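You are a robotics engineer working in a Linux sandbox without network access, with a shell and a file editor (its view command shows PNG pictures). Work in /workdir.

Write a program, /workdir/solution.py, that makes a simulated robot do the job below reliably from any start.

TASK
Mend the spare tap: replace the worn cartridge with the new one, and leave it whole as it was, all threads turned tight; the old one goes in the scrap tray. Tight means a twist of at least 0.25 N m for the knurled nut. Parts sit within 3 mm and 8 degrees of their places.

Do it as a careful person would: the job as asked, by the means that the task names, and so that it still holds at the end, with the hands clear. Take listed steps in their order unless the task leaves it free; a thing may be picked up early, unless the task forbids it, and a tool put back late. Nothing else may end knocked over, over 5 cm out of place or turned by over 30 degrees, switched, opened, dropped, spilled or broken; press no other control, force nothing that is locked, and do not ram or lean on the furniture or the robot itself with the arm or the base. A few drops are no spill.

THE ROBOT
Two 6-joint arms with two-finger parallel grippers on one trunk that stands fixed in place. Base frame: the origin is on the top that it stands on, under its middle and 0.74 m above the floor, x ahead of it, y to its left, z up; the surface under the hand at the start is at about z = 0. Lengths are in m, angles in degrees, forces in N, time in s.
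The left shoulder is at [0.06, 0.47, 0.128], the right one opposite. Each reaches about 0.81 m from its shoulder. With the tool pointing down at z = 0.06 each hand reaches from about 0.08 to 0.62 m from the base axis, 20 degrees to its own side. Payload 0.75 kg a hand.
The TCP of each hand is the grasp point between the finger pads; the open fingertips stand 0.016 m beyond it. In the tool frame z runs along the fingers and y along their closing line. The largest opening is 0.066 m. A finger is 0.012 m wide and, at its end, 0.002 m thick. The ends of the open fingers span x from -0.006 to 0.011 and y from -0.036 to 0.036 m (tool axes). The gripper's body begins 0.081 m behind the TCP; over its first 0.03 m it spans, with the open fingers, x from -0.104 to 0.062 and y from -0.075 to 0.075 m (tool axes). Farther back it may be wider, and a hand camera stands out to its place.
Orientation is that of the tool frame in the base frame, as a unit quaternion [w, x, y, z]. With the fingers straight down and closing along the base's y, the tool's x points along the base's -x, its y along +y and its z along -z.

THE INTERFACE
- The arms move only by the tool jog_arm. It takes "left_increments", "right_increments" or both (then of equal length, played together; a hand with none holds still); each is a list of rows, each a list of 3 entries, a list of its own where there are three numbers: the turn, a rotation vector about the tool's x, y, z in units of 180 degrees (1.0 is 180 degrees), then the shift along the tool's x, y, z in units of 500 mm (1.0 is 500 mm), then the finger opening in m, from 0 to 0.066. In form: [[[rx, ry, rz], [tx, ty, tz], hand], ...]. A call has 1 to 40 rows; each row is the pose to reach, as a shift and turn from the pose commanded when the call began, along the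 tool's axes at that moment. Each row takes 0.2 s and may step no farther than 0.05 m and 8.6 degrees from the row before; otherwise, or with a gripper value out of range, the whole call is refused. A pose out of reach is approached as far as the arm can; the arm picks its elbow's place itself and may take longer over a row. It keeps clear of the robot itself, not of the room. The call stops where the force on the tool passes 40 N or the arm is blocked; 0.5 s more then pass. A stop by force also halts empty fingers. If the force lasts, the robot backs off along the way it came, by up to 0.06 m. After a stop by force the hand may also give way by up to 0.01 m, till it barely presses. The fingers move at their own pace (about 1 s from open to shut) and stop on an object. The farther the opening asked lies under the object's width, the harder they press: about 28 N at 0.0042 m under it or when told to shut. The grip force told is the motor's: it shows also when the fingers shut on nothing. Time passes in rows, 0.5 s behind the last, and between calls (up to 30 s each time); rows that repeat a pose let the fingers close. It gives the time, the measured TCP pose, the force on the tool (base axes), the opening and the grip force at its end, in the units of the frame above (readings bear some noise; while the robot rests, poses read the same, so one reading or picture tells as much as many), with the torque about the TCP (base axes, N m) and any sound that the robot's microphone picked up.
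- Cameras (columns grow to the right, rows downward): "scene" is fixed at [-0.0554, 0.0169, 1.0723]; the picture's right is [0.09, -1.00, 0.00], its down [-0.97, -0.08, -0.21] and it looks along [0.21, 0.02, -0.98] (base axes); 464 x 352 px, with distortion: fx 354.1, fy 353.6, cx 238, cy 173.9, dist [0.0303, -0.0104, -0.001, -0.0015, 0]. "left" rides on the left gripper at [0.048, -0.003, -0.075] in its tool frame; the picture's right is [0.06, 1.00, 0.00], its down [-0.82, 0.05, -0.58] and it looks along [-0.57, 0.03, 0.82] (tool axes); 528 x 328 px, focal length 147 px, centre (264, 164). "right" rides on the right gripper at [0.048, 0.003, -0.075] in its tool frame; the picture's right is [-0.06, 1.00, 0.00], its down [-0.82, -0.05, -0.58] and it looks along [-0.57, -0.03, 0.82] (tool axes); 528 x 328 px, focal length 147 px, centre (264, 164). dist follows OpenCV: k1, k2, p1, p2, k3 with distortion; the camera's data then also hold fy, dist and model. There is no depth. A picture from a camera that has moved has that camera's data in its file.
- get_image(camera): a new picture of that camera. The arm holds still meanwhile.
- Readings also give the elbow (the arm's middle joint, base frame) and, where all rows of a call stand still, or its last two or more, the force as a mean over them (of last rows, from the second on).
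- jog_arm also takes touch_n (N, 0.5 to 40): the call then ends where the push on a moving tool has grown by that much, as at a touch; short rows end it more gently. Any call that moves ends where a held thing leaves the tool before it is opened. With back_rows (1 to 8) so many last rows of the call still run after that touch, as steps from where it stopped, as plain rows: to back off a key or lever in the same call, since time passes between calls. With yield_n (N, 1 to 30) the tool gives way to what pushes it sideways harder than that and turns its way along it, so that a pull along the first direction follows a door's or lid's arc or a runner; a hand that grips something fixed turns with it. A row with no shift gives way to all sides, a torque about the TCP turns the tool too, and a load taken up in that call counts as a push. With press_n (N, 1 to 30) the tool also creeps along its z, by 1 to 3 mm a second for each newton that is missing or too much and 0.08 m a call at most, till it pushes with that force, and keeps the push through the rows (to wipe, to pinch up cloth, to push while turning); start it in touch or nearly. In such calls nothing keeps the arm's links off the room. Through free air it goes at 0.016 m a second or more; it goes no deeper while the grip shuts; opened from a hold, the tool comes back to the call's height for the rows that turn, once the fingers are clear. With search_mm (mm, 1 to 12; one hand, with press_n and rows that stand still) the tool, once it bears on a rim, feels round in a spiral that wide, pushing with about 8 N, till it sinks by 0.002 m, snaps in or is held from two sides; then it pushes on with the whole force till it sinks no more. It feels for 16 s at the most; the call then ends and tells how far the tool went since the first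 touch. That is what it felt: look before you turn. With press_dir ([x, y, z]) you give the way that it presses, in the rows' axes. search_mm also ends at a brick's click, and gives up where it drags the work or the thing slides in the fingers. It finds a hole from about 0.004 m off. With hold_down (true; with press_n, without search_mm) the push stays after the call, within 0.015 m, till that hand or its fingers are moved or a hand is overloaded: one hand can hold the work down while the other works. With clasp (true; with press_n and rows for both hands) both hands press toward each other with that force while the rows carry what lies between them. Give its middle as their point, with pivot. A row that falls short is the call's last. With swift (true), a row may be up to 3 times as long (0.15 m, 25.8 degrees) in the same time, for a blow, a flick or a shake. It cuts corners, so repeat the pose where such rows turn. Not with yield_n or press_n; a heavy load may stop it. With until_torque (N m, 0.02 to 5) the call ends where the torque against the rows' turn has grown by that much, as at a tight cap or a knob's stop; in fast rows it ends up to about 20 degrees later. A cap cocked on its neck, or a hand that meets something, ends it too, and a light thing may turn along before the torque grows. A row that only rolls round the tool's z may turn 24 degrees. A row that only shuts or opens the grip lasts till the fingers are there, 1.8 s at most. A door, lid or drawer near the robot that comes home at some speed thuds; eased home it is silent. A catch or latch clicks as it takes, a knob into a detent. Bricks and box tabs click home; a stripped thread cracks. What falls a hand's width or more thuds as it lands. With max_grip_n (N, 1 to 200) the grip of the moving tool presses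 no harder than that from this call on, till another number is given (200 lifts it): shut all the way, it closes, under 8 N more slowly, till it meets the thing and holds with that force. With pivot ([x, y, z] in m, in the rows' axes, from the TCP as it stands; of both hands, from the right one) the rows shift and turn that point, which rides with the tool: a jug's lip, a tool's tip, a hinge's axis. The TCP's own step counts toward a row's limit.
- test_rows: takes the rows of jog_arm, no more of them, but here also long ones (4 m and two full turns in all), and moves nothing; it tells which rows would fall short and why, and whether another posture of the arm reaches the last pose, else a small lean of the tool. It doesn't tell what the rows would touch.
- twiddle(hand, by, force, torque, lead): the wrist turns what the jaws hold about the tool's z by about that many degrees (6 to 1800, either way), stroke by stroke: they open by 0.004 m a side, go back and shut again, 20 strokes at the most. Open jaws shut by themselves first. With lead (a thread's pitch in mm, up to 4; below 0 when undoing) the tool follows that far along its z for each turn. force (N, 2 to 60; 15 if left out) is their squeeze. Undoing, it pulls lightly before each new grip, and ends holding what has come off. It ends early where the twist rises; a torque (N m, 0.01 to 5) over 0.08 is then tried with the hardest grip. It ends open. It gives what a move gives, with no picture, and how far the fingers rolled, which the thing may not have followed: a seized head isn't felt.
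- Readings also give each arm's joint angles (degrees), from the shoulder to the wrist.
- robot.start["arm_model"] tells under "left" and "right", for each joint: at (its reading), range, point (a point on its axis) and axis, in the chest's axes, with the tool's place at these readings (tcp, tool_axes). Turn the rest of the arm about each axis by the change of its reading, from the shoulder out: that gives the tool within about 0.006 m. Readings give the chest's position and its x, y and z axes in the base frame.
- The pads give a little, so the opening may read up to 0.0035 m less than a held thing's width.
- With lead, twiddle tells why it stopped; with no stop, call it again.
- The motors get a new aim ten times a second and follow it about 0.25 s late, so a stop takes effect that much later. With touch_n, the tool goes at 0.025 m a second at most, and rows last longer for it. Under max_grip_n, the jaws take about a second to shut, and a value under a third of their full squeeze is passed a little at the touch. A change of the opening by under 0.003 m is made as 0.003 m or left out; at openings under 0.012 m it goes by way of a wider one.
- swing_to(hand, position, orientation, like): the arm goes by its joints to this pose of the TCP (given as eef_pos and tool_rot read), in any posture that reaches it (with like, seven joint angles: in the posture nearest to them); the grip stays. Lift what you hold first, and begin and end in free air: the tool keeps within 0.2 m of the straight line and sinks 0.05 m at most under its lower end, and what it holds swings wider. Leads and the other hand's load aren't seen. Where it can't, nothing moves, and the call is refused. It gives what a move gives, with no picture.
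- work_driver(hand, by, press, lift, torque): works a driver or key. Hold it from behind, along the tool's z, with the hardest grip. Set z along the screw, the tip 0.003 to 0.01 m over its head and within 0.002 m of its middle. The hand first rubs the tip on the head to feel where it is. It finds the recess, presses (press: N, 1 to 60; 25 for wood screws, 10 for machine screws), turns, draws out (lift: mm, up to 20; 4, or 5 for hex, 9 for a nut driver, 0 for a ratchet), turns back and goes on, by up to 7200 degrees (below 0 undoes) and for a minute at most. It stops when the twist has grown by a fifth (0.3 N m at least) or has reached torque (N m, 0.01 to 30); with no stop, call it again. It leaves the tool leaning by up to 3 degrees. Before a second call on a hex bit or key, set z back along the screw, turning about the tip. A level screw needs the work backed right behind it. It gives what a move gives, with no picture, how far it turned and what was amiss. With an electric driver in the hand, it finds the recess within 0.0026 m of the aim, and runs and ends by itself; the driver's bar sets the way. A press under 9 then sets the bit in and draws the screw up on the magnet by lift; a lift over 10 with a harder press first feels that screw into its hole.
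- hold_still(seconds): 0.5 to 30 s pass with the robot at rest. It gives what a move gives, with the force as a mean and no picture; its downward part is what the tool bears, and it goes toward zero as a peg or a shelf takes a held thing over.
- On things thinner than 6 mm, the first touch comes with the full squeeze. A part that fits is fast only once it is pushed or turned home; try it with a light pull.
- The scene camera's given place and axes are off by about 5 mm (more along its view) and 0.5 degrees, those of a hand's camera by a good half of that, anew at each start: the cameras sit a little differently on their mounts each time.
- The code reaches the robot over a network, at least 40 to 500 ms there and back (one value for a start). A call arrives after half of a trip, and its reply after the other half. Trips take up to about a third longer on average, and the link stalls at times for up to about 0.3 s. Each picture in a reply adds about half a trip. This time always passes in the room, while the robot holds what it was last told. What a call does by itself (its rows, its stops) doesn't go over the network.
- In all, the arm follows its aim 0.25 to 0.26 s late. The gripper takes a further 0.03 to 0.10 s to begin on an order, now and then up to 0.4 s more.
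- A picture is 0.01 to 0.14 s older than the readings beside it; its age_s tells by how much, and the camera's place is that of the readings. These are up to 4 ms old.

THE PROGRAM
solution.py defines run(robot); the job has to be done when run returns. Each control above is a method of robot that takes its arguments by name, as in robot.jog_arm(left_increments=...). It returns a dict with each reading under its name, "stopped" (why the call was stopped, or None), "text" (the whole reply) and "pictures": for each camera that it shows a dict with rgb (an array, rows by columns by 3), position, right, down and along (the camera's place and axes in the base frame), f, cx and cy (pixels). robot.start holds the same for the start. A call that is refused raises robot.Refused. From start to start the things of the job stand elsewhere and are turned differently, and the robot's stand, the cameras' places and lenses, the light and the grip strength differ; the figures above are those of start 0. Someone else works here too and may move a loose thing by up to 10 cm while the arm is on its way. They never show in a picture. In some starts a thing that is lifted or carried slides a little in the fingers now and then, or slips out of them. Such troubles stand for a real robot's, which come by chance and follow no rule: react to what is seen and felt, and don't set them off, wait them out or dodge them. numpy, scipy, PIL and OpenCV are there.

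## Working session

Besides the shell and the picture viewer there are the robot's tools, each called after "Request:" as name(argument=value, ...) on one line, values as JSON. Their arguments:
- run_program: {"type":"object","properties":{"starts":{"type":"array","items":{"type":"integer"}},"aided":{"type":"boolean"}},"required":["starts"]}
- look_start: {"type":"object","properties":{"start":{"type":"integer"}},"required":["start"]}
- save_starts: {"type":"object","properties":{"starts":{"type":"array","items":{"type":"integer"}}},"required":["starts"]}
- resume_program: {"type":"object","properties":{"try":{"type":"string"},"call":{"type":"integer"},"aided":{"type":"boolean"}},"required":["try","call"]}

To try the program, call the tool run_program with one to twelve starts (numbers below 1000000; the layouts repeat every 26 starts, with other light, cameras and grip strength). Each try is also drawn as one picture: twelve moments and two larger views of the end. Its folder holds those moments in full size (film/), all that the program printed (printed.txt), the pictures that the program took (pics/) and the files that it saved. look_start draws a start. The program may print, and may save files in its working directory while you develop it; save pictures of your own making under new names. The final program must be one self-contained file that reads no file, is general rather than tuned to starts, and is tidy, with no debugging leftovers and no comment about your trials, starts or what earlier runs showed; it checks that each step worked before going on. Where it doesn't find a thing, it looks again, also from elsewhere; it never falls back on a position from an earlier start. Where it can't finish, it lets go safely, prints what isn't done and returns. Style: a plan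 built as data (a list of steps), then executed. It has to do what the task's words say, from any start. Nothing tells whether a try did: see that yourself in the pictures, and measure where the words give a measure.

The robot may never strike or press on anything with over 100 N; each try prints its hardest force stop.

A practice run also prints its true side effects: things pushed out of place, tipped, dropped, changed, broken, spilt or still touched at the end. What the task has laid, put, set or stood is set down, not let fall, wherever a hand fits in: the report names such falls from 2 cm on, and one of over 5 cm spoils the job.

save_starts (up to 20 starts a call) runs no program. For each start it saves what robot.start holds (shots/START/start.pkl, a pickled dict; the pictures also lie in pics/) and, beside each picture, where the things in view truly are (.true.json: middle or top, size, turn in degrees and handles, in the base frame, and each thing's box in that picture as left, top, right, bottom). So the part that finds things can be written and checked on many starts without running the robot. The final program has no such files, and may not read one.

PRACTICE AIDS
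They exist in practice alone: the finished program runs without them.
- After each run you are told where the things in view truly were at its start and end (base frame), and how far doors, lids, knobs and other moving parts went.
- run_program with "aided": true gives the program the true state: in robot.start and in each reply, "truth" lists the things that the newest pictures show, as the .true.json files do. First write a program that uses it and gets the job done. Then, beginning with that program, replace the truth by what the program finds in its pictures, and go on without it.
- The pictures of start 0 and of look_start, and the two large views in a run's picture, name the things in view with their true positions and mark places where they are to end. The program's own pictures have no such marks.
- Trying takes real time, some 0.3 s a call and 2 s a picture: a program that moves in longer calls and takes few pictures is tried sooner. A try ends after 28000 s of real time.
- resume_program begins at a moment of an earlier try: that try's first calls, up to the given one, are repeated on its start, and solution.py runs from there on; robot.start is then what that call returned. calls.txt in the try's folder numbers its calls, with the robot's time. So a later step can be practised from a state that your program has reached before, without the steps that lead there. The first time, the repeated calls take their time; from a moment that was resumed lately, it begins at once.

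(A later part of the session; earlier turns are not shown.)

View /workdir/tmp/a.png

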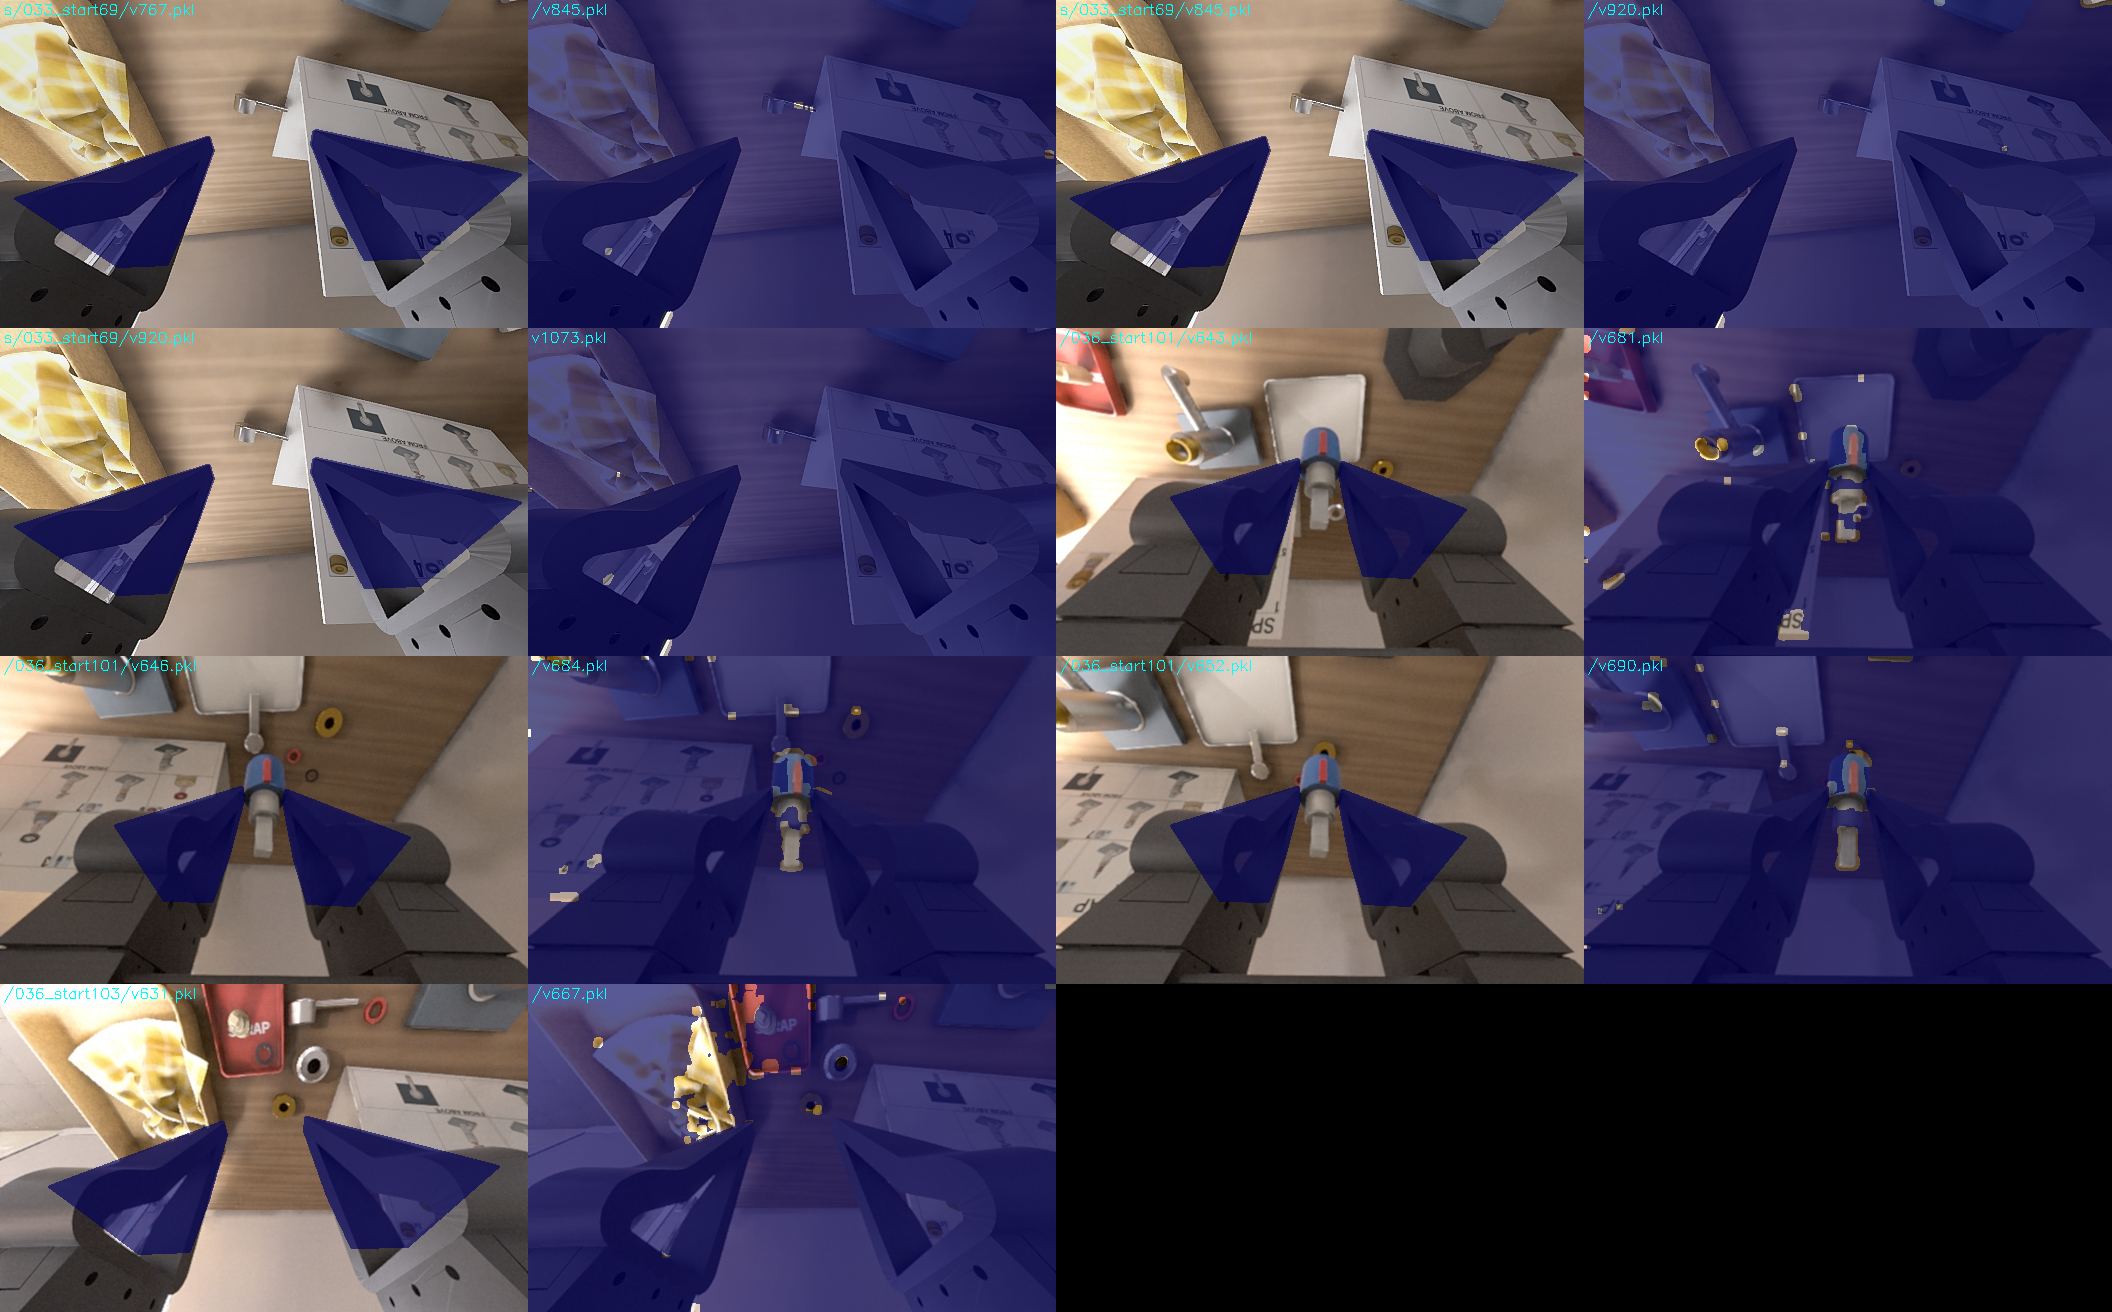

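Request:
run_program(starts=[105,106,107,108,109,110,111,112,113,114,115,116], aided=true)

```text
start 105: the program ran to its end; ended at 810 s after 615 calls; force stops 0; side effects: mixer worn was dropped, not set down; picture: runs/037_start105/film.png
truly, at the start (base frame, m): spare tap middle [0.207, -0.062, 0.067], turned -105.0 degrees; new cartridge middle [0.128, 0.138, 0.041], turned -76.0 degrees; mixer handle middle [0.205, -0.062, 0.177], turned -105.0 degrees; dome cover middle [0.235, -0.07, 0.139], turned -105.0 degrees; scrap tray top [0.175, -0.256, 0.004], turned -83.0 degrees; scrap tray middle [0.175, -0.256, 0.013], turned -83.0 degrees; leaflet middle [0.449, -0.065, 0.133], turned -85.0 degrees; napkin middle [0.373, -0.583, 0.027], its own corners [[0.411, -0.581, 0.006], [0.45, -0.644, 0.025], [0.287, -0.712, 0.007], [0.294, -0.464, 0.044]], 36% lying open; linen basket middle [0.37, -0.605, 0.033], turned -90.0 degrees; parts tray middle [0.159, 0.207, 0.006], turned -76.0 degrees
truly, at the end (base frame, m): spare tap middle [0.207, -0.063, 0.067], turned -105.0 degrees; new cartridge middle [0.128, 0.138, 0.041], turned -76.0 degrees; thrust washer middle [0.117, -0.143, 0.002], turned -91.0 degrees; limiter ring middle [0.36, -0.349, 0.004], turned -91.0 degrees; mixer handle middle [0.269, -0.337, 0.012], turned -76.0 degrees; knurled nut middle [0.306, -0.403, 0.013], turned -42.0 degrees; dome cover middle [0.291, -0.22, 0.024], turned -96.0 degrees; worn cartridge middle [0.346, -0.207, 0.015], turned -11.0 degrees; scrap tray top [0.186, -0.274, 0.004], turned -81.0 degrees; scrap tray middle [0.186, -0.274, 0.013], turned -81.0 degrees; napkin middle [0.373, -0.583, 0.027], its own corners [[0.411, -0.581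, 0.006], [0.45, -0.644, 0.025], [0.287, -0.712, 0.007], [0.294, -0.464, 0.044]], 36% lying open; linen basket middle [0.37, -0.605, 0.033], turned -90.0 degrees; parts tray middle [0.159, 0.207, 0.006], turned -76.0 degrees; leaflet middle [0.449, -0.065, 0.133], turned -85.0 degrees
#88 DROP mixer handle [247.0 -94.0 238.0]
#89 take off the mixer handle: the mixer handle has left the fingers
#396 DROP worn cartridge [231.0 -68.0 241.0]
#397 put the worn cartridge in the scrap tray: the worn cartridge has left the fingers
#409 put the worn cartridge in the scrap tray: the worn cartridge is not as it seemed
#427 put the worn cartridge in the scrap tray: the worn cartridge is not as it seemed
#450 put the worn cartridge in the scrap tray: the fingers met something on their way to the worn cartridge
#465 put the worn cartridge in the scrap tray: the worn cartridge is not as it seemed
#480 put the worn cartridge in the scrap tray: the worn cartridge is not as it seemed
#495 put the worn cartridge in the scrap tray: the worn cartridge is not as it seemed
#527 put the worn cartridge in the scrap tray: the fingers did not get the worn cartridge
#542 put the worn cartridge in the scrap tray: the worn cartridge is not as it seemed
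#569 put the worn cartridge in the scrap tray: the fingers met something on their way to the worn cartridge
#595 put the worn cartridge in the scrap tray: the fingers met something on their way to the worn cartridge
#613 put the worn cartridge in the scrap tray: the worn cartridge is not as it seemed
#613 GAVE UP
END 615 clock 810

start 106: the program ran to its end; ended at 1978 s after 1283 calls; force stops 0; side effects: none; picture: runs/037_start106/film.png
truly, at the start (base frame, m): spare tap middle [0.164, 0.009, 0.067], turned -89.0 degrees; new cartridge middle [0.077, 0.242, 0.041], turned -112.0 degrees; mixer handle middle [0.163, 0.009, 0.177], turned -89.0 degrees; dome cover middle [0.194, 0.01, 0.139], turned -89.0 degrees; scrap tray top [0.123, -0.176, 0.004], turned -91.0 degrees; leaflet middle [0.454, 0.023, 0.133], turned -88.0 degrees; scrap tray middle [0.123, -0.176, 0.013], turned -91.0 degrees; parts tray middle [0.142, 0.28, 0.006], turned -112.0 degrees; napkin middle [0.373, -0.483, 0.027], its own corners [[0.411, -0.481, 0.006], [0.45, -0.544, 0.025], [0.287, -0.612, 0.007], [0.294, -0.364, 0.044]], 36% lying open; linen basket middle [0.37, -0.505, 0.033], turned -90.0 degrees
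truly, at the end (base frame, m): spare tap middle [0.164, 0.009, 0.067], turned -89.0 degrees; mixer handle middle [0.163, 0.009, 0.177], turned -90.0 degrees; dome cover middle [0.194, 0.01, 0.139], turned 117.0 degrees; worn cartridge middle [0.12, -0.17, 0.02], turned 167.0 degrees; scrap tray top [0.123, -0.175, 0.004], turned -91.0 degrees; napkin middle [0.373, -0.483, 0.027], its own corners [[0.411, -0.481, 0.006], [0.45, -0.544, 0.025], [0.287, -0.612, 0.007], [0.294, -0.364, 0.044]], 36% lying open; linen basket middle [0.37, -0.505, 0.033], turned -90.0 degrees; parts tray middle [0.142, 0.28, 0.006], turned -112.0 degrees; scrap tray middle [0.123, -0.175, 0.013], turned -91.0 degrees; leaflet middle [0.454, 0.023, 0.133], turned -88.0 degrees
#83 DROP mixer handle [243.0  68.0 236.0]
#84 take off the mixer handle: the mixer handle has left the fingers
#93 take off the mixer handle: the mixer handle is not as it seemed
#99 take off the mixer handle: there is no way to take the mixer handle
#169 DROP dome cover [268.0 182.0 237.0]
#170 take off the dome cover: the dome cover has left the fingers
#182 take off the dome cover: the dome cover is not as it seemed
#200 take off the dome cover: the table does not show
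#232 take off the dome cover: the fingers did not get the dome cover
#244 take off the dome cover: the dome cover is not as it seemed
#253 take off the dome cover: the table does not show
#284 take off the dome cover: the fingers did not get the dome cover
#581 DROP worn cartridge [167.0 -55.0 236.0]
#582 put the worn cartridge in the scrap tray: the worn cartridge has left the fingers
#668 put in the new cartridge: the fingers did not get the new cartridge
#708 put in the new cartridge: the new cartridge is not as it seemed
#746 put in the new cartridge: the new cartridge is not as it seemed
#1016 put on the limiter ring: the limiter ring is not as it seemed
#1091 DROP dome cover [307.0 318.0 156.0]
#1092 put on the dome cover: the dome cover has left the fingers
END 1283 clock 1978

start 107: the program ran to its end; ended at 1391 s after 953 calls; force stops 0; side effects: none; picture: runs/037_start107/film.png
truly, at the start (base frame, m): spare tap middle [0.2, -0.022, 0.067], turned -71.0 degrees; new cartridge middle [0.101, 0.158, 0.041], turned -96.0 degrees; mixer handle middle [0.199, -0.023, 0.177], turned -70.0 degrees; dome cover middle [0.228, -0.013, 0.139], turned -71.0 degrees; scrap tray top [0.139, -0.219, 0.004], turned -101.0 degrees; leaflet middle [0.444, -0.019, 0.133], turned -91.0 degrees; scrap tray middle [0.139, -0.219, 0.013], turned -101.0 degrees; parts tray middle [0.153, 0.213, 0.006], turned -96.0 degrees
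truly, at the end (base frame, m): spare tap middle [0.2, -0.023, 0.067], turned -71.0 degrees; new cartridge middle [0.226, -0.013, 0.144], turned -72.0 degrees; thrust washer middle [0.256, -0.119, 0.017], turned 20.0 degrees; limiter ring middle [0.365, -0.306, 0.004], turned -94.0 degrees; mixer handle middle [0.279, -0.248, 0.012], turned -90.0 degrees; knurled nut middle [0.256, -0.318, 0.013], turned -41.0 degrees; dome cover middle [0.276, -0.167, 0.024], turned -88.0 degrees; worn cartridge middle [0.144, -0.23, 0.041], turned -71.0 degrees; scrap tray top [0.139, -0.219, 0.004], turned -101.0 degrees; napkin middle [0.373, -0.533, 0.027], its own corners [[0.411, -0.531, 0.006], [0.45, -0.594, 0.025], [0.287, -0.662, 0.007], [0.294, -0.414, 0.044]], 36% lying open; linen basket middle [0.37, -0.555, 0.033], turned -90.0 degrees; scrap tray middle [0.139, -0.219, 0.013], turned -101.0 degrees; parts tray middle [0.153, 0.213, 0.006], turned -96.0 degrees; leaflet middle [0.452, -0.018, 0.133], turned -89.0 degrees
#177 DROP limiter ring [231.0  -3.0 240.0]
#178 take off the limiter ring: the limiter ring has left the fingers
#399 take off the thrust washer: the thrust washer does not come to rest where it should
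#400 DROP thrust washer [ 394.0 -305.0  243.0]
#401 take off the thrust washer: the thrust washer has left the fingers
#582 DROP thrust washer [242.0 -55.0 245.0]
#583 put on the thrust washer: the thrust washer has left the fingers
#614 put on the thrust washer: the thrust washer is not as it seemed
#623 put on the thrust washer: the thrust washer is not as it seemed
#688 put on the thrust washer: the thrust washer is not to be seen
#697 put on the thrust washer: the thrust washer is not as it seemed
#706 put on the thrust washer: the thrust washer is not as it seemed
#763 put on the thrust washer: the thrust washer is not as it seemed
#813 put on the thrust washer: the right arm did not get to where it was sent
#872 put on the thrust washer: the thrust washer is not to be seen
#890 put on the thrust washer: the thrust washer is not as it seemed
#899 put on the thrust washer: the thrust washer is not as it seemed
#951 put on the thrust washer: the thrust washer is not as it seemed
#951 GAVE UP
END 953 clock 1391

start 108: the program ran to its end; ended at 2016 s after 528 calls; force stops 0; side effects: mixer ring is still touched; picture: runs/037_start108/film.png
truly, at the start (base frame, m): spare tap middle [0.209, -0.002, 0.067], turned -54.0 degrees; new cartridge middle [0.14, 0.179, 0.041], turned -84.0 degrees; mixer handle middle [0.208, -0.003, 0.177], turned -54.0 degrees; dome cover middle [0.233, 0.015, 0.139], turned -54.0 degrees; scrap tray top [0.122, -0.23, 0.004], turned -83.0 degrees; leaflet middle [0.456, -0.025, 0.133], turned -87.0 degrees; scrap tray middle [0.122, -0.23, 0.013], turned -83.0 degrees; parts tray middle [0.179, 0.244, 0.006], turned -84.0 degrees
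truly, at the end (base frame, m): spare tap middle [0.209, -0.002, 0.067], turned -54.0 degrees; new cartridge middle [0.14, 0.179, 0.041], turned -84.0 degrees; limiter ring middle [0.3, 0.404, 0.265], turned -149.0 degrees; mixer handle middle [0.325, 0.288, 0.012], turned -93.0 degrees; knurled nut middle [0.233, 0.015, 0.135], turned -54.0 degrees; dome cover middle [0.312, 0.354, 0.024], turned -93.0 degrees; worn cartridge middle [0.232, 0.015, 0.144], turned -54.0 degrees; scrap tray top [0.122, -0.23, 0.004], turned -83.0 degrees; napkin middle [0.372, -0.533, 0.027], its own corners [[0.411, -0.531, 0.006], [0.45, -0.594, 0.025], [0.287, -0.662, 0.007], [0.294, -0.414, 0.044]], 36% lying open; linen basket middle [0.37, -0.555, 0.033], turned -90.0 degrees; parts tray middle [0.179, 0.244, 0.006], turned -84.0 degrees; scrap tray middle [0.122, -0.23, 0.013], turned -83.0 degrees; leaflet middle [0.456, -0.025, 0.133], turned -87.0 degrees
#176 DROP limiter ring [281.0 101.0 233.0]
#177 take off the limiter ring: the limiter ring has left the fingers
#264 take off the limiter ring: there is no room for the limiter ring
#276 take off the limiter ring: there is no room for the limiter ring
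#288 take off the limiter ring: there is no room for the limiter ring
#300 take off the limiter ring: there is no room for the limiter ring
#312 take off the limiter ring: there is no room for the limiter ring
#324 take off the limiter ring: there is no room for the limiter ring
#336 take off the limiter ring: there is no room for the limiter ring
#348 take off the limiter ring: there is no room for the limiter ring
#360 take off the limiter ring: there is no room for the limiter ring
#372 take off the limiter ring: there is no room for the limiter ring
#384 take off the limiter ring: there is no room for the limiter ring
#384 GAVE UP
#396 put down what is held: there is no room for the limiter ring
#408 put down what is held: there is no room for the limiter ring
#420 put down what is held: there is no room for the limiter ring
#432 put down what is held: there is no room for the limiter ring
#444 put down what is held: there is no room for the limiter ring
#456 put down what is held: there is no room for the limiter ring
#468 put down what is held: there is no room for the limiter ring
#480 put down what is held: there is no room for the limiter ring
#492 put down what is held: there is no room for the limiter ring
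#504 put down what is held: there is no room for the limiter ring
#516 put down what is held: there is no room for the limiter ring
#528 put down what is held: there is no room for the limiter ring
END 528 clock 2015

start 109: the program ran to its end; ended at 1075 s after 953 calls; force stops 0; side effects: none; picture: runs/037_start109/film.png
truly, at the start (base frame, m): spare tap middle [0.201, 0.019, 0.067], turned -80.0 degrees; new cartridge middle [0.105, 0.187, 0.041], turned -99.0 degrees; mixer handle middle [0.2, 0.019, 0.177], turned -80.0 degrees; dome cover middle [0.23, 0.025, 0.139], turned -80.0 degrees; scrap tray top [0.123, -0.229, 0.004], turned -100.0 degrees; leaflet middle [0.429, 0.024, 0.133], turned -93.0 degrees; scrap tray middle [0.123, -0.229, 0.013], turned -100.0 degrees; parts tray middle [0.16, 0.239, 0.006], turned -99.0 degrees
truly, at the end (base frame, m): spare tap middle [0.201, 0.02, 0.067], turned -79.0 degrees; mixer handle middle [0.2, 0.021, 0.177], turned -84.0 degrees; dome cover middle [0.23, 0.025, 0.139], turned -77.0 degrees; worn cartridge middle [0.116, -0.219, 0.041], turned -69.0 degrees; napkin middle [0.373, -0.533, 0.027], its own corners [[0.411, -0.531, 0.006], [0.45, -0.594, 0.025], [0.287, -0.662, 0.007], [0.294, -0.414, 0.044]], 36% lying open; linen basket middle [0.37, -0.555, 0.033], turned -90.0 degrees; parts tray middle [0.156, 0.241, 0.006], turned -97.0 degrees; scrap tray middle [0.123, -0.229, 0.013], turned -100.0 degrees; leaflet middle [0.429, 0.024, 0.133], turned -93.0 degrees
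#87 DROP mixer handle [337.0 263.0 238.0]
#88 take off the mixer handle: the mixer handle has left the fingers
#286 DROP knurled nut [288.0 294.0 238.0]
#287 take off the knurled nut: the knurled nut has left the fingers
#352 DROP thrust washer [270.0 201.0 239.0]
#353 take off the thrust washer: the thrust washer has left the fingers
#372 take off the thrust washer: the fingers met something on their way to the thrust washer
#504 DROP new cartridge [114.0 191.0 216.0]
#505 put in the new cartridge: the new cartridge has left the fingers
END 953 clock 1075

start 110: the program ran to its end; ended at 1107 s after 511 calls; force stops 0; side effects: mixer lever on the floor; picture: runs/037_start110/film.png
truly, at the start (base frame, m): spare tap middle [0.163, 0.001, 0.067], turned -92.0 degrees; new cartridge middle [0.117, 0.164, 0.041], turned -97.0 degrees; mixer handle middle [0.162, 0.001, 0.177], turned -92.0 degrees; dome cover middle [0.193, 0.0, 0.139], turned -92.0 degrees; scrap tray top [0.179, -0.201, 0.004], turned -83.0 degrees; leaflet middle [0.456, 0.024, 0.133], turned -96.0 degrees; scrap tray middle [0.179, -0.201, 0.013], turned -83.0 degrees; parts tray middle [0.17, 0.218, 0.006], turned -97.0 degrees
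truly, at the end (base frame, m): spare tap middle [0.163, 0.001, 0.067], turned -92.0 degrees; new cartridge middle [0.125, 0.182, 0.041], turned -124.0 degrees; dome cover middle [0.193, 0.0, 0.139], turned -92.0 degrees; worn cartridge middle [0.192, 0.0, 0.144], turned -92.0 degrees; scrap tray top [0.178, -0.203, 0.004], turned -82.0 degrees; napkin middle [0.372, -0.533, 0.027], its own corners [[0.411, -0.531, 0.006], [0.45, -0.594, 0.025], [0.287, -0.662, 0.007], [0.294, -0.414, 0.044]], 36% lying open; linen basket middle [0.37, -0.555, 0.033], turned -90.0 degrees; parts tray middle [0.194, 0.21, 0.006], turned -100.0 degrees; scrap tray middle [0.178, -0.203, 0.013], turned -82.0 degrees; leaflet middle [0.456, 0.024, 0.133], turned -96.0 degrees
#85 DROP mixer handle [205.0 -21.0 232.0]
#86 take off the mixer handle: the mixer handle has left the fingers
#150 take off the mixer handle: the mixer handle is not as it seemed
#168 take off the mixer handle: the mixer handle is not as it seemed
#183 take off the mixer handle: the mixer handle is not as it seemed
#248 take off the mixer handle: the fingers met something on their way to the mixer handle
#260 take off the mixer handle: the mixer handle is not as it seemed
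#315 take off the mixer handle: the mixer handle is not as it seemed
#359 take off the mixer handle: the mixer handle is not as it seemed
#401 take off the mixer handle: the mixer handle is not as it seemed
#470 take off the mixer handle: the fingers did not get the mixer handle
#482 take off the mixer handle: the mixer handle is not as it seemed
#509 take off the mixer handle: the fingers did not get the mixer handle
#509 GAVE UP
END 511 clock 1107

start 111: the program ran to its end; ended at 926 s after 746 calls; force stops 0; side effects: none; picture: runs/037_start111/film.png
truly, at the start (base frame, m): spare tap middle [0.207, -0.017, 0.067], turned -63.0 degrees; new cartridge middle [0.113, 0.173, 0.041], turned -71.0 degrees; mixer handle middle [0.206, -0.017, 0.177], turned -63.0 degrees; dome cover middle [0.233, -0.003, 0.139], turned -63.0 degrees; scrap tray top [0.126, -0.221, 0.004], turned -89.0 degrees; leaflet middle [0.448, 0.003, 0.133], turned -89.0 degrees; scrap tray middle [0.126, -0.221, 0.013], turned -89.0 degrees; parts tray middle [0.137, 0.245, 0.006], turned -71.0 degrees; napkin middle [0.373, -0.533, 0.027], its own corners [[0.411, -0.531, 0.006], [0.45, -0.594, 0.025], [0.287, -0.662, 0.007], [0.294, -0.414, 0.044]], 36% lying open
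truly, at the end (base frame, m): spare tap middle [0.207, -0.017, 0.067], turned -63.0 degrees; new cartridge middle [0.113, 0.173, 0.041], turned -71.0 degrees; limiter ring middle [0.233, -0.004, 0.152], turned -64.0 degrees; mixer handle middle [0.245, -0.13, 0.012], turned -97.0 degrees; knurled nut middle [0.233, -0.004, 0.135], turned -63.0 degrees; dome cover middle [0.25, -0.208, 0.024], turned -98.0 degrees; worn cartridge middle [0.232, -0.004, 0.144], turned -63.0 degrees; scrap tray top [0.11, -0.238, 0.004], turned -90.0 degrees; napkin middle [0.373, -0.533, 0.027], its own corners [[0.411, -0.531, 0.006], [0.45, -0.594, 0.025], [0.287, -0.662, 0.007], [0.294, -0.414, 0.044]], 36% lying open; linen basket middle [0.37, -0.555, 0.033], turned -90.0 degrees; parts tray middle [0.137, 0.245, 0.006], turned -71.0 degrees; scrap tray middle [0.11, -0.238, 0.013], turned -90.0 degrees
#173 DROP limiter ring [257.0 -45.0 234.0]
#174 take off the limiter ring: the limiter ring has left the fingers
#228 take off the limiter ring: the limiter ring is not as it seemed
#274 take off the limiter ring: the limiter ring is not as it seemed
#341 take off the limiter ring: the limiter ring has left the fingers
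#409 take off the limiter ring: the limiter ring is not as it seemed
#473 take off the limiter ring: the fingers did not get the limiter ring
#485 take off the limiter ring: the limiter ring is not as it seemed
#531 take off the limiter ring: the limiter ring is not as it seemed
#577 take off the limiter ring: the limiter ring is not as it seemed
#623 take off the limiter ring: the limiter ring is not as it seemed
#672 take off the limiter ring: the limiter ring is not as it seemed
#744 take off the limiter ring: the limiter ring has left the fingers
#744 GAVE UP
END 746 clock 926

start 112: the program ran to its end; ended at 896 s after 561 calls; force stops 0; side effects: mixer worn was dropped, not set down; picture: runs/037_start112/film.png
truly, at the start (base frame, m): spare tap middle [0.176, 0.008, 0.067], turned -83.0 degrees; new cartridge middle [0.065, 0.188, 0.041], turned -108.0 degrees; mixer handle middle [0.175, 0.008, 0.177], turned -83.0 degrees; dome cover middle [0.206, 0.012, 0.139], turned -83.0 degrees; scrap tray top [0.156, -0.191, 0.004], turned -97.0 degrees; leaflet middle [0.437, 0.022, 0.133], turned -92.0 degrees; scrap tray middle [0.156, -0.191, 0.013], turned -97.0 degrees; parts tray middle [0.128, 0.231, 0.006], turned -108.0 degrees
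truly, at the end (base frame, m): spare tap middle [0.181, 0.011, 0.067], turned -78.0 degrees; new cartridge middle [0.065, 0.188, 0.041], turned -108.0 degrees; thrust washer middle [0.288, 0.357, 0.002], turned -86.0 degrees; limiter ring middle [0.28, 0.292, 0.004], turned -86.0 degrees; mixer handle middle [0.25, 0.139, 0.012], turned -86.0 degrees; knurled nut middle [0.349, 0.31, 0.013], turned -65.0 degrees; dome cover middle [0.276, 0.218, 0.024], turned -87.0 degrees; worn cartridge middle [0.057, -0.056, 0.014], turned 178.0 degrees; scrap tray top [0.155, -0.196, 0.004], turned -97.0 degrees; napkin middle [0.372, -0.533, 0.027], its own corners [[0.411, -0.531, 0.006], [0.45, -0.594, 0.025], [0.287, -0.662, 0.007], [0.294, -0.414, 0.044]], 36% lying open; linen basket middle [0.37, -0.555, 0.033], turned -90.0 degrees; parts tray middle [0.128, 0.231, 0.006], turned -108.0 degrees; scrap tray middle [0.155, -0.196, 0.013], turned -97.0 degrees; leaflet middle [0.437, 0.022, 0.133], turned -92.0 degrees
#358 DROP worn cartridge [190.0 -55.0 237.0]
#359 put the worn cartridge in the scrap tray: the worn cartridge has left the fingers
#371 put the worn cartridge in the scrap tray: there is no way to take the worn cartridge
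#380 put the worn cartridge in the scrap tray: there is no way to take the worn cartridge
#389 put the worn cartridge in the scrap tray: there is no way to take the worn cartridge
#398 put the worn cartridge in the scrap tray: there is no way to take the worn cartridge
#407 put the worn cartridge in the scrap tray: there is no way to take the worn cartridge
#416 put the worn cartridge in the scrap tray: there is no way to take the worn cartridge
#425 put the worn cartridge in the scrap tray: there is no way to take the worn cartridge
#483 put the worn cartridge in the scrap tray: there is no way to take the worn cartridge
#492 put the worn cartridge in the scrap tray: there is no way to take the worn cartridge
#501 put the worn cartridge in the scrap tray: there is no way to take the worn cartridge
#559 put the worn cartridge in the scrap tray: there is no way to take the worn cartridge
#559 GAVE UP
END 561 clock 896

start 113: the program ran to its end; ended at 1407 s after 1156 calls; force stops 0; side effects: none; picture: runs/037_start113/film.png
truly, at the start (base frame, m): spare tap middle [0.199, -0.035, 0.067], turned -100.0 degrees; new cartridge middle [0.158, 0.152, 0.041], turned -65.0 degrees; mixer handle middle [0.198, -0.034, 0.177], turned -100.0 degrees; dome cover middle [0.228, -0.04, 0.139], turned -100.0 degrees; scrap tray top [0.171, -0.236, 0.004], turned -73.0 degrees; scrap tray middle [0.171, -0.236, 0.013], turned -73.0 degrees; leaflet middle [0.45, -0.004, 0.133], turned -87.0 degrees; parts tray middle [0.175, 0.226, 0.006], turned -65.0 degrees; napkin middle [0.372, -0.533, 0.027], its own corners [[0.411, -0.531, 0.006], [0.45, -0.594, 0.025], [0.287, -0.662, 0.007], [0.294, -0.414, 0.044]], 36% lying open
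truly, at the end (base frame, m): spare tap middle [0.2, -0.035, 0.067], turned -101.0 degrees; new cartridge middle [0.227, -0.04, 0.144], turned -101.0 degrees; thrust washer middle [0.228, -0.04, 0.143], turned -101.0 degrees; mixer handle middle [0.198, -0.034, 0.177], turned -101.0 degrees; knurled nut middle [0.229, -0.04, 0.135], turned -48.0 degrees; dome cover middle [0.229, -0.04, 0.139], turned -123.0 degrees; worn cartridge middle [0.17, -0.232, 0.041], turned -102.0 degrees; scrap tray top [0.171, -0.236, 0.004], turned -73.0 degrees; napkin middle [0.371, -0.542, 0.027], its own corners [[0.412, -0.545, 0.006], [0.453, -0.605, 0.026], [0.29, -0.683, 0.006], [0.295, -0.449, 0.014]], 35% lying open; linen basket middle [0.371, -0.571, 0.033], turned -88.0 degrees; scrap tray middle [0.171, -0.236, 0.013], turned -73.0 degrees; parts tray middle [0.175, 0.226, 0.006], turned -65.0 degrees
#135 DROP dome cover [ 292.0 -178.0  238.0]
#136 take off the dome cover: the dome cover has left the fingers
#145 take off the dome cover: there is no way to take the dome cover
#459 DROP new cartridge [180.0 108.0 249.0]
#460 put in the new cartridge: the new cartridge has left the fingers
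#881 DROP limiter ring [ 266.0 -157.0  247.0]
#882 put on the limiter ring: the limiter ring has left the fingers
#1102 DROP mixer handle [ 330.0 -284.0  215.0]
#1103 put on the mixer handle: the mixer handle has left the fingers
END 1156 clock 1407

start 114: the program ran to its end; ended at 1838 s after 1286 calls; force stops 0; side effects: none; picture: runs/037_start114/film.png
truly, at the start (base frame, m): spare tap middle [0.211, -0.009, 0.067], turned -113.0 degrees; new cartridge middle [0.071, 0.21, 0.041], turned -115.0 degrees; mixer handle middle [0.21, -0.008, 0.177], turned -113.0 degrees; dome cover middle [0.238, -0.02, 0.139], turned -113.0 degrees; scrap tray top [0.156, -0.22, 0.004], turned -105.0 degrees; scrap tray middle [0.156, -0.22, 0.013], turned -105.0 degrees; leaflet middle [0.45, 0.011, 0.133], turned -88.0 degrees; parts tray middle [0.138, 0.245, 0.006], turned -115.0 degrees; napkin middle [0.373, -0.533, 0.027], its own corners [[0.411, -0.531, 0.006], [0.45, -0.594, 0.025], [0.287, -0.662, 0.007], [0.294, -0.414, 0.044]], 36% lying open
truly, at the end (base frame, m): 
#86 DROP mixer handle [ 322.0 -198.0  236.0]
#87 take off the mixer handle: the mixer handle has left the fingers
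#154 DROP dome cover [ 359.0 -263.0  237.0]
#155 take off the dome cover: the dome cover has left the fingers
#170 take off the dome cover: there is no way to take the dome cover
#206 take off the dome cover: the fingers met something on their way to the dome cover
#370 DROP knurled nut [ 368.0 -210.0  235.0]
#371 take off the knurled nut: the knurled nut has left the fingers
#386 take off the knurled nut: the knurled nut is not as it seemed
#460 DROP thrust washer [123.0 -88.0 235.0]
#461 take off the thrust washer: the thrust washer has left the fingers
#671 put on the thrust washer: the thrust washer is not on its seat
#749 put on the thrust washer: the thrust washer is not to be seen
#809 put on the thrust washer: the thrust washer is not as it seemed
#859 put on the thrust washer: the thrust washer is not as it seemed
#907 put on the thrust washer: the thrust washer is not as it seemed
#963 put on the thrust washer: the thrust washer is not to be seen
#1011 put on the thrust washer: the thrust washer is not as it seemed
#1072 put on the thrust washer: the thrust washer is not to be seen
#1122 put on the thrust washer: the thrust washer is not as it seemed
#1170 put on the thrust washer: the thrust washer is not as it seemed
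#1221 put on the thrust washer: the thrust washer is not as it seemed
#1284 put on the thrust washer: the thrust washer is not to be seen
#1284 GAVE UP
END 1286 clock 1838

start 115: the program ran to its end; ended at 1396 s after 994 calls; force stops 0; side effects: none; picture: runs/037_start115/film.png
truly, at the start (base frame, m): spare tap middle [0.155, -0.048, 0.067], turned -92.0 degrees; new cartridge middle [0.062, 0.189, 0.041], turned -115.0 degrees; mixer handle middle [0.153, -0.048, 0.177], turned -92.0 degrees; dome cover middle [0.184, -0.049, 0.139], turned -92.0 degrees; scrap tray top [0.135, -0.236, 0.004], turned -63.0 degrees; napkin middle [0.372, -0.533, 0.027], its own corners [[0.411, -0.531, 0.006], [0.45, -0.594, 0.025], [0.287, -0.662, 0.007], [0.294, -0.414, 0.044]], 36% lying open; scrap tray middle [0.135, -0.236, 0.013], turned -63.0 degrees; linen basket middle [0.37, -0.555, 0.033], turned -90.0 degrees; leaflet middle [0.433, 0.019, 0.133], turned -101.0 degrees; parts tray middle [0.129, 0.224, 0.006], turned -115.0 degrees
truly, at the end (base frame, m): spare tap middle [0.155, -0.048, 0.067], turned -92.0 degrees; new cartridge middle [0.183, -0.048, 0.144], turned -93.0 degrees; thrust washer middle [0.494, -0.326, 0.002], turned -94.0 degrees; limiter ring middle [0.233, -0.176, 0.004], turned -94.0 degrees; mixer handle middle [0.284, -0.263, 0.012], turned -75.0 degrees; knurled nut middle [0.268, -0.331, 0.013], turned -45.0 degrees; dome cover middle [0.362, -0.314, 0.027], turned 57.0 degrees; worn cartridge middle [0.123, -0.256, 0.041], turned -92.0 degrees; scrap tray top [0.123, -0.247, 0.004], turned -61.0 degrees; napkin middle [0.372, -0.533, 0.027], its own corners [[0.411, -0.531, 0.006], [0.45,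 -0.594, 0.025], [0.287, -0.662, 0.007], [0.294, -0.414, 0.044]], 36% lying open; linen basket middle [0.37, -0.555, 0.033], turned -90.0 degrees; scrap tray middle [0.123, -0.247, 0.013], turned -61.0 degrees; parts tray middle [0.129, 0.224, 0.006], turned -115.0 degrees; leaflet middle [0.433, 0.019, 0.133], turned -101.0 degrees
#132 DROP dome cover [ 245.0 -161.0  247.0]
#133 take off the dome cover: the dome cover has left the fingers
#499 put on the thrust washer: the fingers did not get the thrust washer
#545 put on the thrust washer: the thrust washer is not as it seemed
#576 put on the thrust washer: the fingers did not get the thrust washer
#585 put on the thrust washer: the thrust washer is not as it seemed
#631 put on the thrust washer: the thrust washer is not as it seemed
#691 put on the thrust washer: the fingers met something on their way to the thrust washer
#737 put on the thrust washer: the thrust washer is not as it seemed
#796 put on the thrust washer: the fingers met something on their way to the thrust washer
#845 put on the thrust washer: the thrust washer is not as it seemed
#891 put on the thrust washer: the thrust washer is not as it seemed
#946 put on the thrust washer: the thrust washer is not as it seemed
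#992 put on the thrust washer: the thrust washer is not as it seemed
#992 GAVE UP
END 994 clock 1396

start 116: the program ran to its end; ended at 827 s after 601 calls; force stops 0; side effects: none; picture: runs/037_start116/film.png
truly, at the start (base frame, m): spare tap middle [0.142, -0.124, 0.067], turned -92.0 degrees; new cartridge middle [0.094, 0.108, 0.041], turned -105.0 degrees; mixer handle middle [0.141, -0.124, 0.177], turned -92.0 degrees; dome cover middle [0.172, -0.126, 0.139], turned -92.0 degrees; scrap tray top [0.174, -0.319, 0.004], turned -100.0 degrees; scrap tray middle [0.174, -0.319, 0.013], turned -100.0 degrees; napkin middle [0.373, -0.633, 0.027], its own corners [[0.411, -0.631, 0.006], [0.45, -0.694, 0.025], [0.287, -0.762, 0.007], [0.294, -0.514, 0.044]], 36% lying open; leaflet middle [0.457, -0.089, 0.133], turned -92.0 degrees; linen basket middle [0.37, -0.655, 0.033], turned -90.0 degrees
truly, at the end (base frame, m): spare tap middle [0.142, -0.124, 0.067], turned -92.0 degrees; new cartridge middle [0.094, 0.108, 0.041], turned -105.0 degrees; mixer handle middle [0.308, -0.378, 0.012], turned -74.0 degrees; dome cover middle [0.172, -0.126, 0.14], turned -95.0 degrees; worn cartridge middle [0.171, -0.126, 0.144], turned -92.0 degrees; scrap tray top [0.205, -0.293, 0.004], turned -98.0 degrees; scrap tray middle [0.205, -0.293, 0.013], turned -98.0 degrees; napkin middle [0.373, -0.633, 0.027], its own corners [[0.411, -0.631, 0.006], [0.45, -0.694, 0.025], [0.287, -0.762, 0.007], [0.294, -0.514, 0.044]], 36% lying open; linen basket middle [0.37, -0.655, 0.033], turned -90.0 degrees; parts tray middle [0.154, 0.154, 0.006], turned -105.0 degrees; leaflet middle [0.457, -0.089, 0.133], turned -92.0 degrees
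#134 DROP dome cover [ 206.0 -156.0  244.0]
#135 take off the dome cover: the dome cover has left the fingers
#156 take off the dome cover: the dome cover is not as it seemed
#171 take off the dome cover: the dome cover is not as it seemed
#204 take off the dome cover: the fingers did not get the dome cover
#219 take off the dome cover: the dome cover is not as it seemed
#282 take off the dome cover: the fingers did not get the dome cover
#358 take off the dome cover: the fingers did not get the dome cover
#404 take off the dome cover: the dome cover is not as it seemed
#456 take off the dome cover: the dome cover is not as it seemed
#502 take off the dome cover: the dome cover is not as it seemed
#572 take off the dome cover: the fingers did not get the dome cover
#599 take off the dome cover: the fingers did not get the dome cover
#599 GAVE UP
END 601 clock 827
```

```bash
cd /workdir; cat > lv <<'E'
#!/bin/bash
# lv run_start keep lo hi: the log without the moves
/workdir/lg "$@" | grep -v '^ #[0-9]* [0-9]*s [lr] \|> survey\|fit_tap\|> see_tap\|> choose\|> find_loose\|> pick\|> fetch\|> obtain' | sed 's/ yaw .* lean .*//; s/\.[0-9]\([] ]\)/\1/g' | cut -c1-${W:-210}
E
chmod +x lv; ./lv 037_start105 worn 396 470
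```

```text
!! DROP worn cartridge [231 -68 241]
!! put the worn cartridge in the scrap tray: the worn cartridge has left the fingers
 #400 look worn [346, -207, 15] y-11 t90
 #403 look worn [346, -207, 15] y-11 t90
 < survey (0.22, -0.1) at 403
 likely worn cartridge 20 spots 2.3s: 0.59 [248 -283 17] t90; 0.50 [248 -270 12] t90; 0.47 [266 -265 33] t1; 0.44 [347 -192 34] t1; 0.44 [205 -282 17] t89
 #406 look worn [346, -207, 15] y-11 t90
 likely worn cartridge 1 spots 1.0s: 0.34 [220 -306 11] t90; 0.32 [223 -305 10] t91; 0.32 [243 -279 12] t90; 0.26 [242 -300 34] t1
 fit_loose 0.51 [264 -291 12]
 fit_loose 0.53 [190 -314 14]
 fit_loose 0.51 [250 -305 14]
 fit_loose 0.39 [220 -301 -9]
 < find_loose 0.43 [220 -306 11] t90; 0.43 [223 -305 10] t91; 0.41 [243 -279 12] t90; 0.33 [242 -300 34] t1
 < choose (Grasp(stage=0, yaw=180, pitch=-20), 3)
 #409 look worn [346, -207, 15] y-11 t90
 fit_loose 0.31 [255 -297 9]
 fit_loose 0.29 [178 -320 8]
 fit_loose 0.32 [246 -313 11]
 fit_loose 0.26 [240 -304 -9]
!! put the worn cartridge in the scrap tray: the worn cartridge is not as it seemed
 #412 look worn [346, -207, 15] y-11 t90
 #415 look worn [346, -207, 15] y-11 t90
 < survey (0.22, -0.3) at 415
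 likely worn cartridge 27 spots 2.6s: 0.47 [346 -219 34] t1; 0.44 [354 -253 17] t90; 0.43 [323 -238 43] t1; 0.42 [352 -231 17] t90; 0.41 [249 -304 11] t90
 #418 look worn [346, -207, 15] y-11 t90
 < survey (0.34, -0.3) at 418
 likely worn cartridge 18 spots 2.6s: 0.92 [242 -281 17] t90; 0.88 [247 -281 17] t90; 0.74 [346 -203 11] t90; 0.64 [250 -301 22] t90; 0.51 [346 -222 34] t3
 #421 look worn [346, -207, 15] y-11 t90
 likely worn cartridge 1 spots 1.0s: 0.36 [217 -304 22] t91; 0.34 [239 -276 22] t90; 0.34 [233 -250 11] t90; 0.19 [212 -310 34] t2
 fit_loose 0.00 [250 -290 16]
 fit_loose 0.00 [242 -314 16]
 fit_loose 0.00 [212 -217 5]
 fit_loose 0.00 [211 -312 -9]
 < find_loose None
 #424 look worn [346, -207, 15] y-11 t90
 likely worn cartridge 1 spots 1.0s: 0.35 [218 -304 22] t90; 0.35 [231 -253 22] t90; 0.34 [245 -276 22] t90; 0.34 [242 -278 12] t90; 0.27 [246 -300 34] t1
 fit_loose 0.00 [251 -289 15]
 fit_loose 0.00 [210 -219 15]
 fit_loose 0.00 [240 -313 16]
 fit_loose 0.81 [249 -316 15]
 fit_loose 0.00 [245 -300 -8]
 < find_loose 0.58 [242 -278 12] t90; 0.18 [218 -304 22] t90; 0.18 [231 -253 22] t90; 0.17 [245 -276 22] t90; 0.14 [246 -300 34] t1
 < choose (Grasp(stage=0, yaw=180, pitch=0), 0)
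 #427 look worn [346, -207, 15] y-11 t90
 fit_loose 0.37 [244 -317 14]
 fit_loose 0.30 [252 -286 25]
 fit_loose 0.28 [211 -220 27]
 fit_loose 0.35 [232 -300 25]
 fit_loose 0.29 [243 -309 -8]
!! put the worn cartridge in the scrap tray: the worn cartridge is not as it seemed
 #430 look worn [346, -207, 15] y-11 t90
 #433 look worn [346, -207, 15] y-11 t90
 < survey (0.22, -0.3) at 433
 likely worn cartridge 27 spots 3.3s: 0.53 [344 -226 33] t2; 0.46 [229 -328 11] t90; 0.45 [347 -217 12] t90; 0.43 [253 -297 34] t2; 0.42 [225 -328 34] t2
 #436 look worn [346, -207, 15] y-11 t90
 likely worn cartridge 1 spots 1.0s: 0.66 [345 -204 13] t88; 0.53 [351 -204 12] t88; 0.39 [351 -225 12] t89; 0.35 [350 -200 44] t2
 fit_loose 0.34 [342 -233 6]
 fit_loose 0.41 [351 -254 14]
 fit_loose 0.37 [345 -199 6]
 fit_loose 0.45 [344 -222 10]
 < find_loose 0.50 [345 -204 13] t88; 0.47 [351 -204 12] t88; 0.40 [350 -200 44] t2; 0.38 [351 -225 12] t89
 < choose (Grasp(stage=0, yaw=0, pitch=0), 3)
 #439 look worn [346, -207, 15] y-11 t90
 fit_loose 0.48 [337 -241 17]
 fit_loose 0.40 [350 -242 7]
 fit_loose 0.40 [346 -210 4]
 fit_loose 0.29 [341 -190 8]
 > take right worn cartridge
!! put the worn cartridge in the scrap tray: the fingers met something on their way to the worn cartridge
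 #453 look worn [346, -207, 15] y-11 t90
 #456 look worn [346, -207, 15] y-11 t90
 < survey (0.34, -0.3) at 456
 likely worn cartridge 18 spots 2.5s: 0.88 [240 -281 12] t89; 0.81 [244 -279 12] t90; 0.77 [344 -204 16] t90; 0.75 [248 -286 22] t90; 0.63 [248 -301 17] t90
 #459 look worn [346, -207, 15] y-11 t90
 likely worn cartridge 1 spots 1.0s: 0.35 [232 -249 12] t89; 0.33 [217 -305 21] t90; 0.31 [212 -308 21] t89; 0.31 [239 -277 21] t90; 0.20 [210 -310 33] t0
 fit_loose 0.00 [212 -215 6]
 fit_loose 0.00 [250 -290 15]
 fit_loose 0.00 [241 -330 14]
 fit_loose 0.00 [242 -314 15]
 fit_loose 0.00 [208 -310 -9]
 < find_loose None
 #462 look worn [346, -207, 15] y-11 t90
 likely worn cartridge 1 spots 0.9s: 0.36 [231 -252 21] t90; 0.34 [218 -304 21] t91; 0.33 [221 -303 22] t91; 0.32 [242 -279 11] t90; 0.25 [245 -299 38] t1
 fit_loose 0.00 [210 -218 16]
 fit_loose 0.00 [251 -289 16]
 fit_loose 0.00 [182 -312 16]
 fit_loose 0.88 [245 -316 8]
 fit_loose 0.00 [243 -299 -4]
 < find_loose 0.60 [242 -279 11] t90; 0.18 [231 -252 21] t90; 0.17 [218 -304 21] t91; 0.16 [221 -303 22] t91; 0.13 [245 -299 38] t1
 < choose (Grasp(stage=0, yaw=180, pitch=-35), 0)
 #465 look worn [346, -207, 15] y-11 t90
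 fit_loose 0.30 [253 -322 5]
 fit_loose 0.34 [220 -222 18]
 fit_loose 0.28 [263 -295 15]
 fit_loose 0.40 [193 -322 22]
 fit_loose 0.28 [251 -306 -4]
!! put the worn cartridge in the scrap tray: the worn cartridge is not as it seemed
 #468 look worn [346, -207, 15] y-11 t90
```

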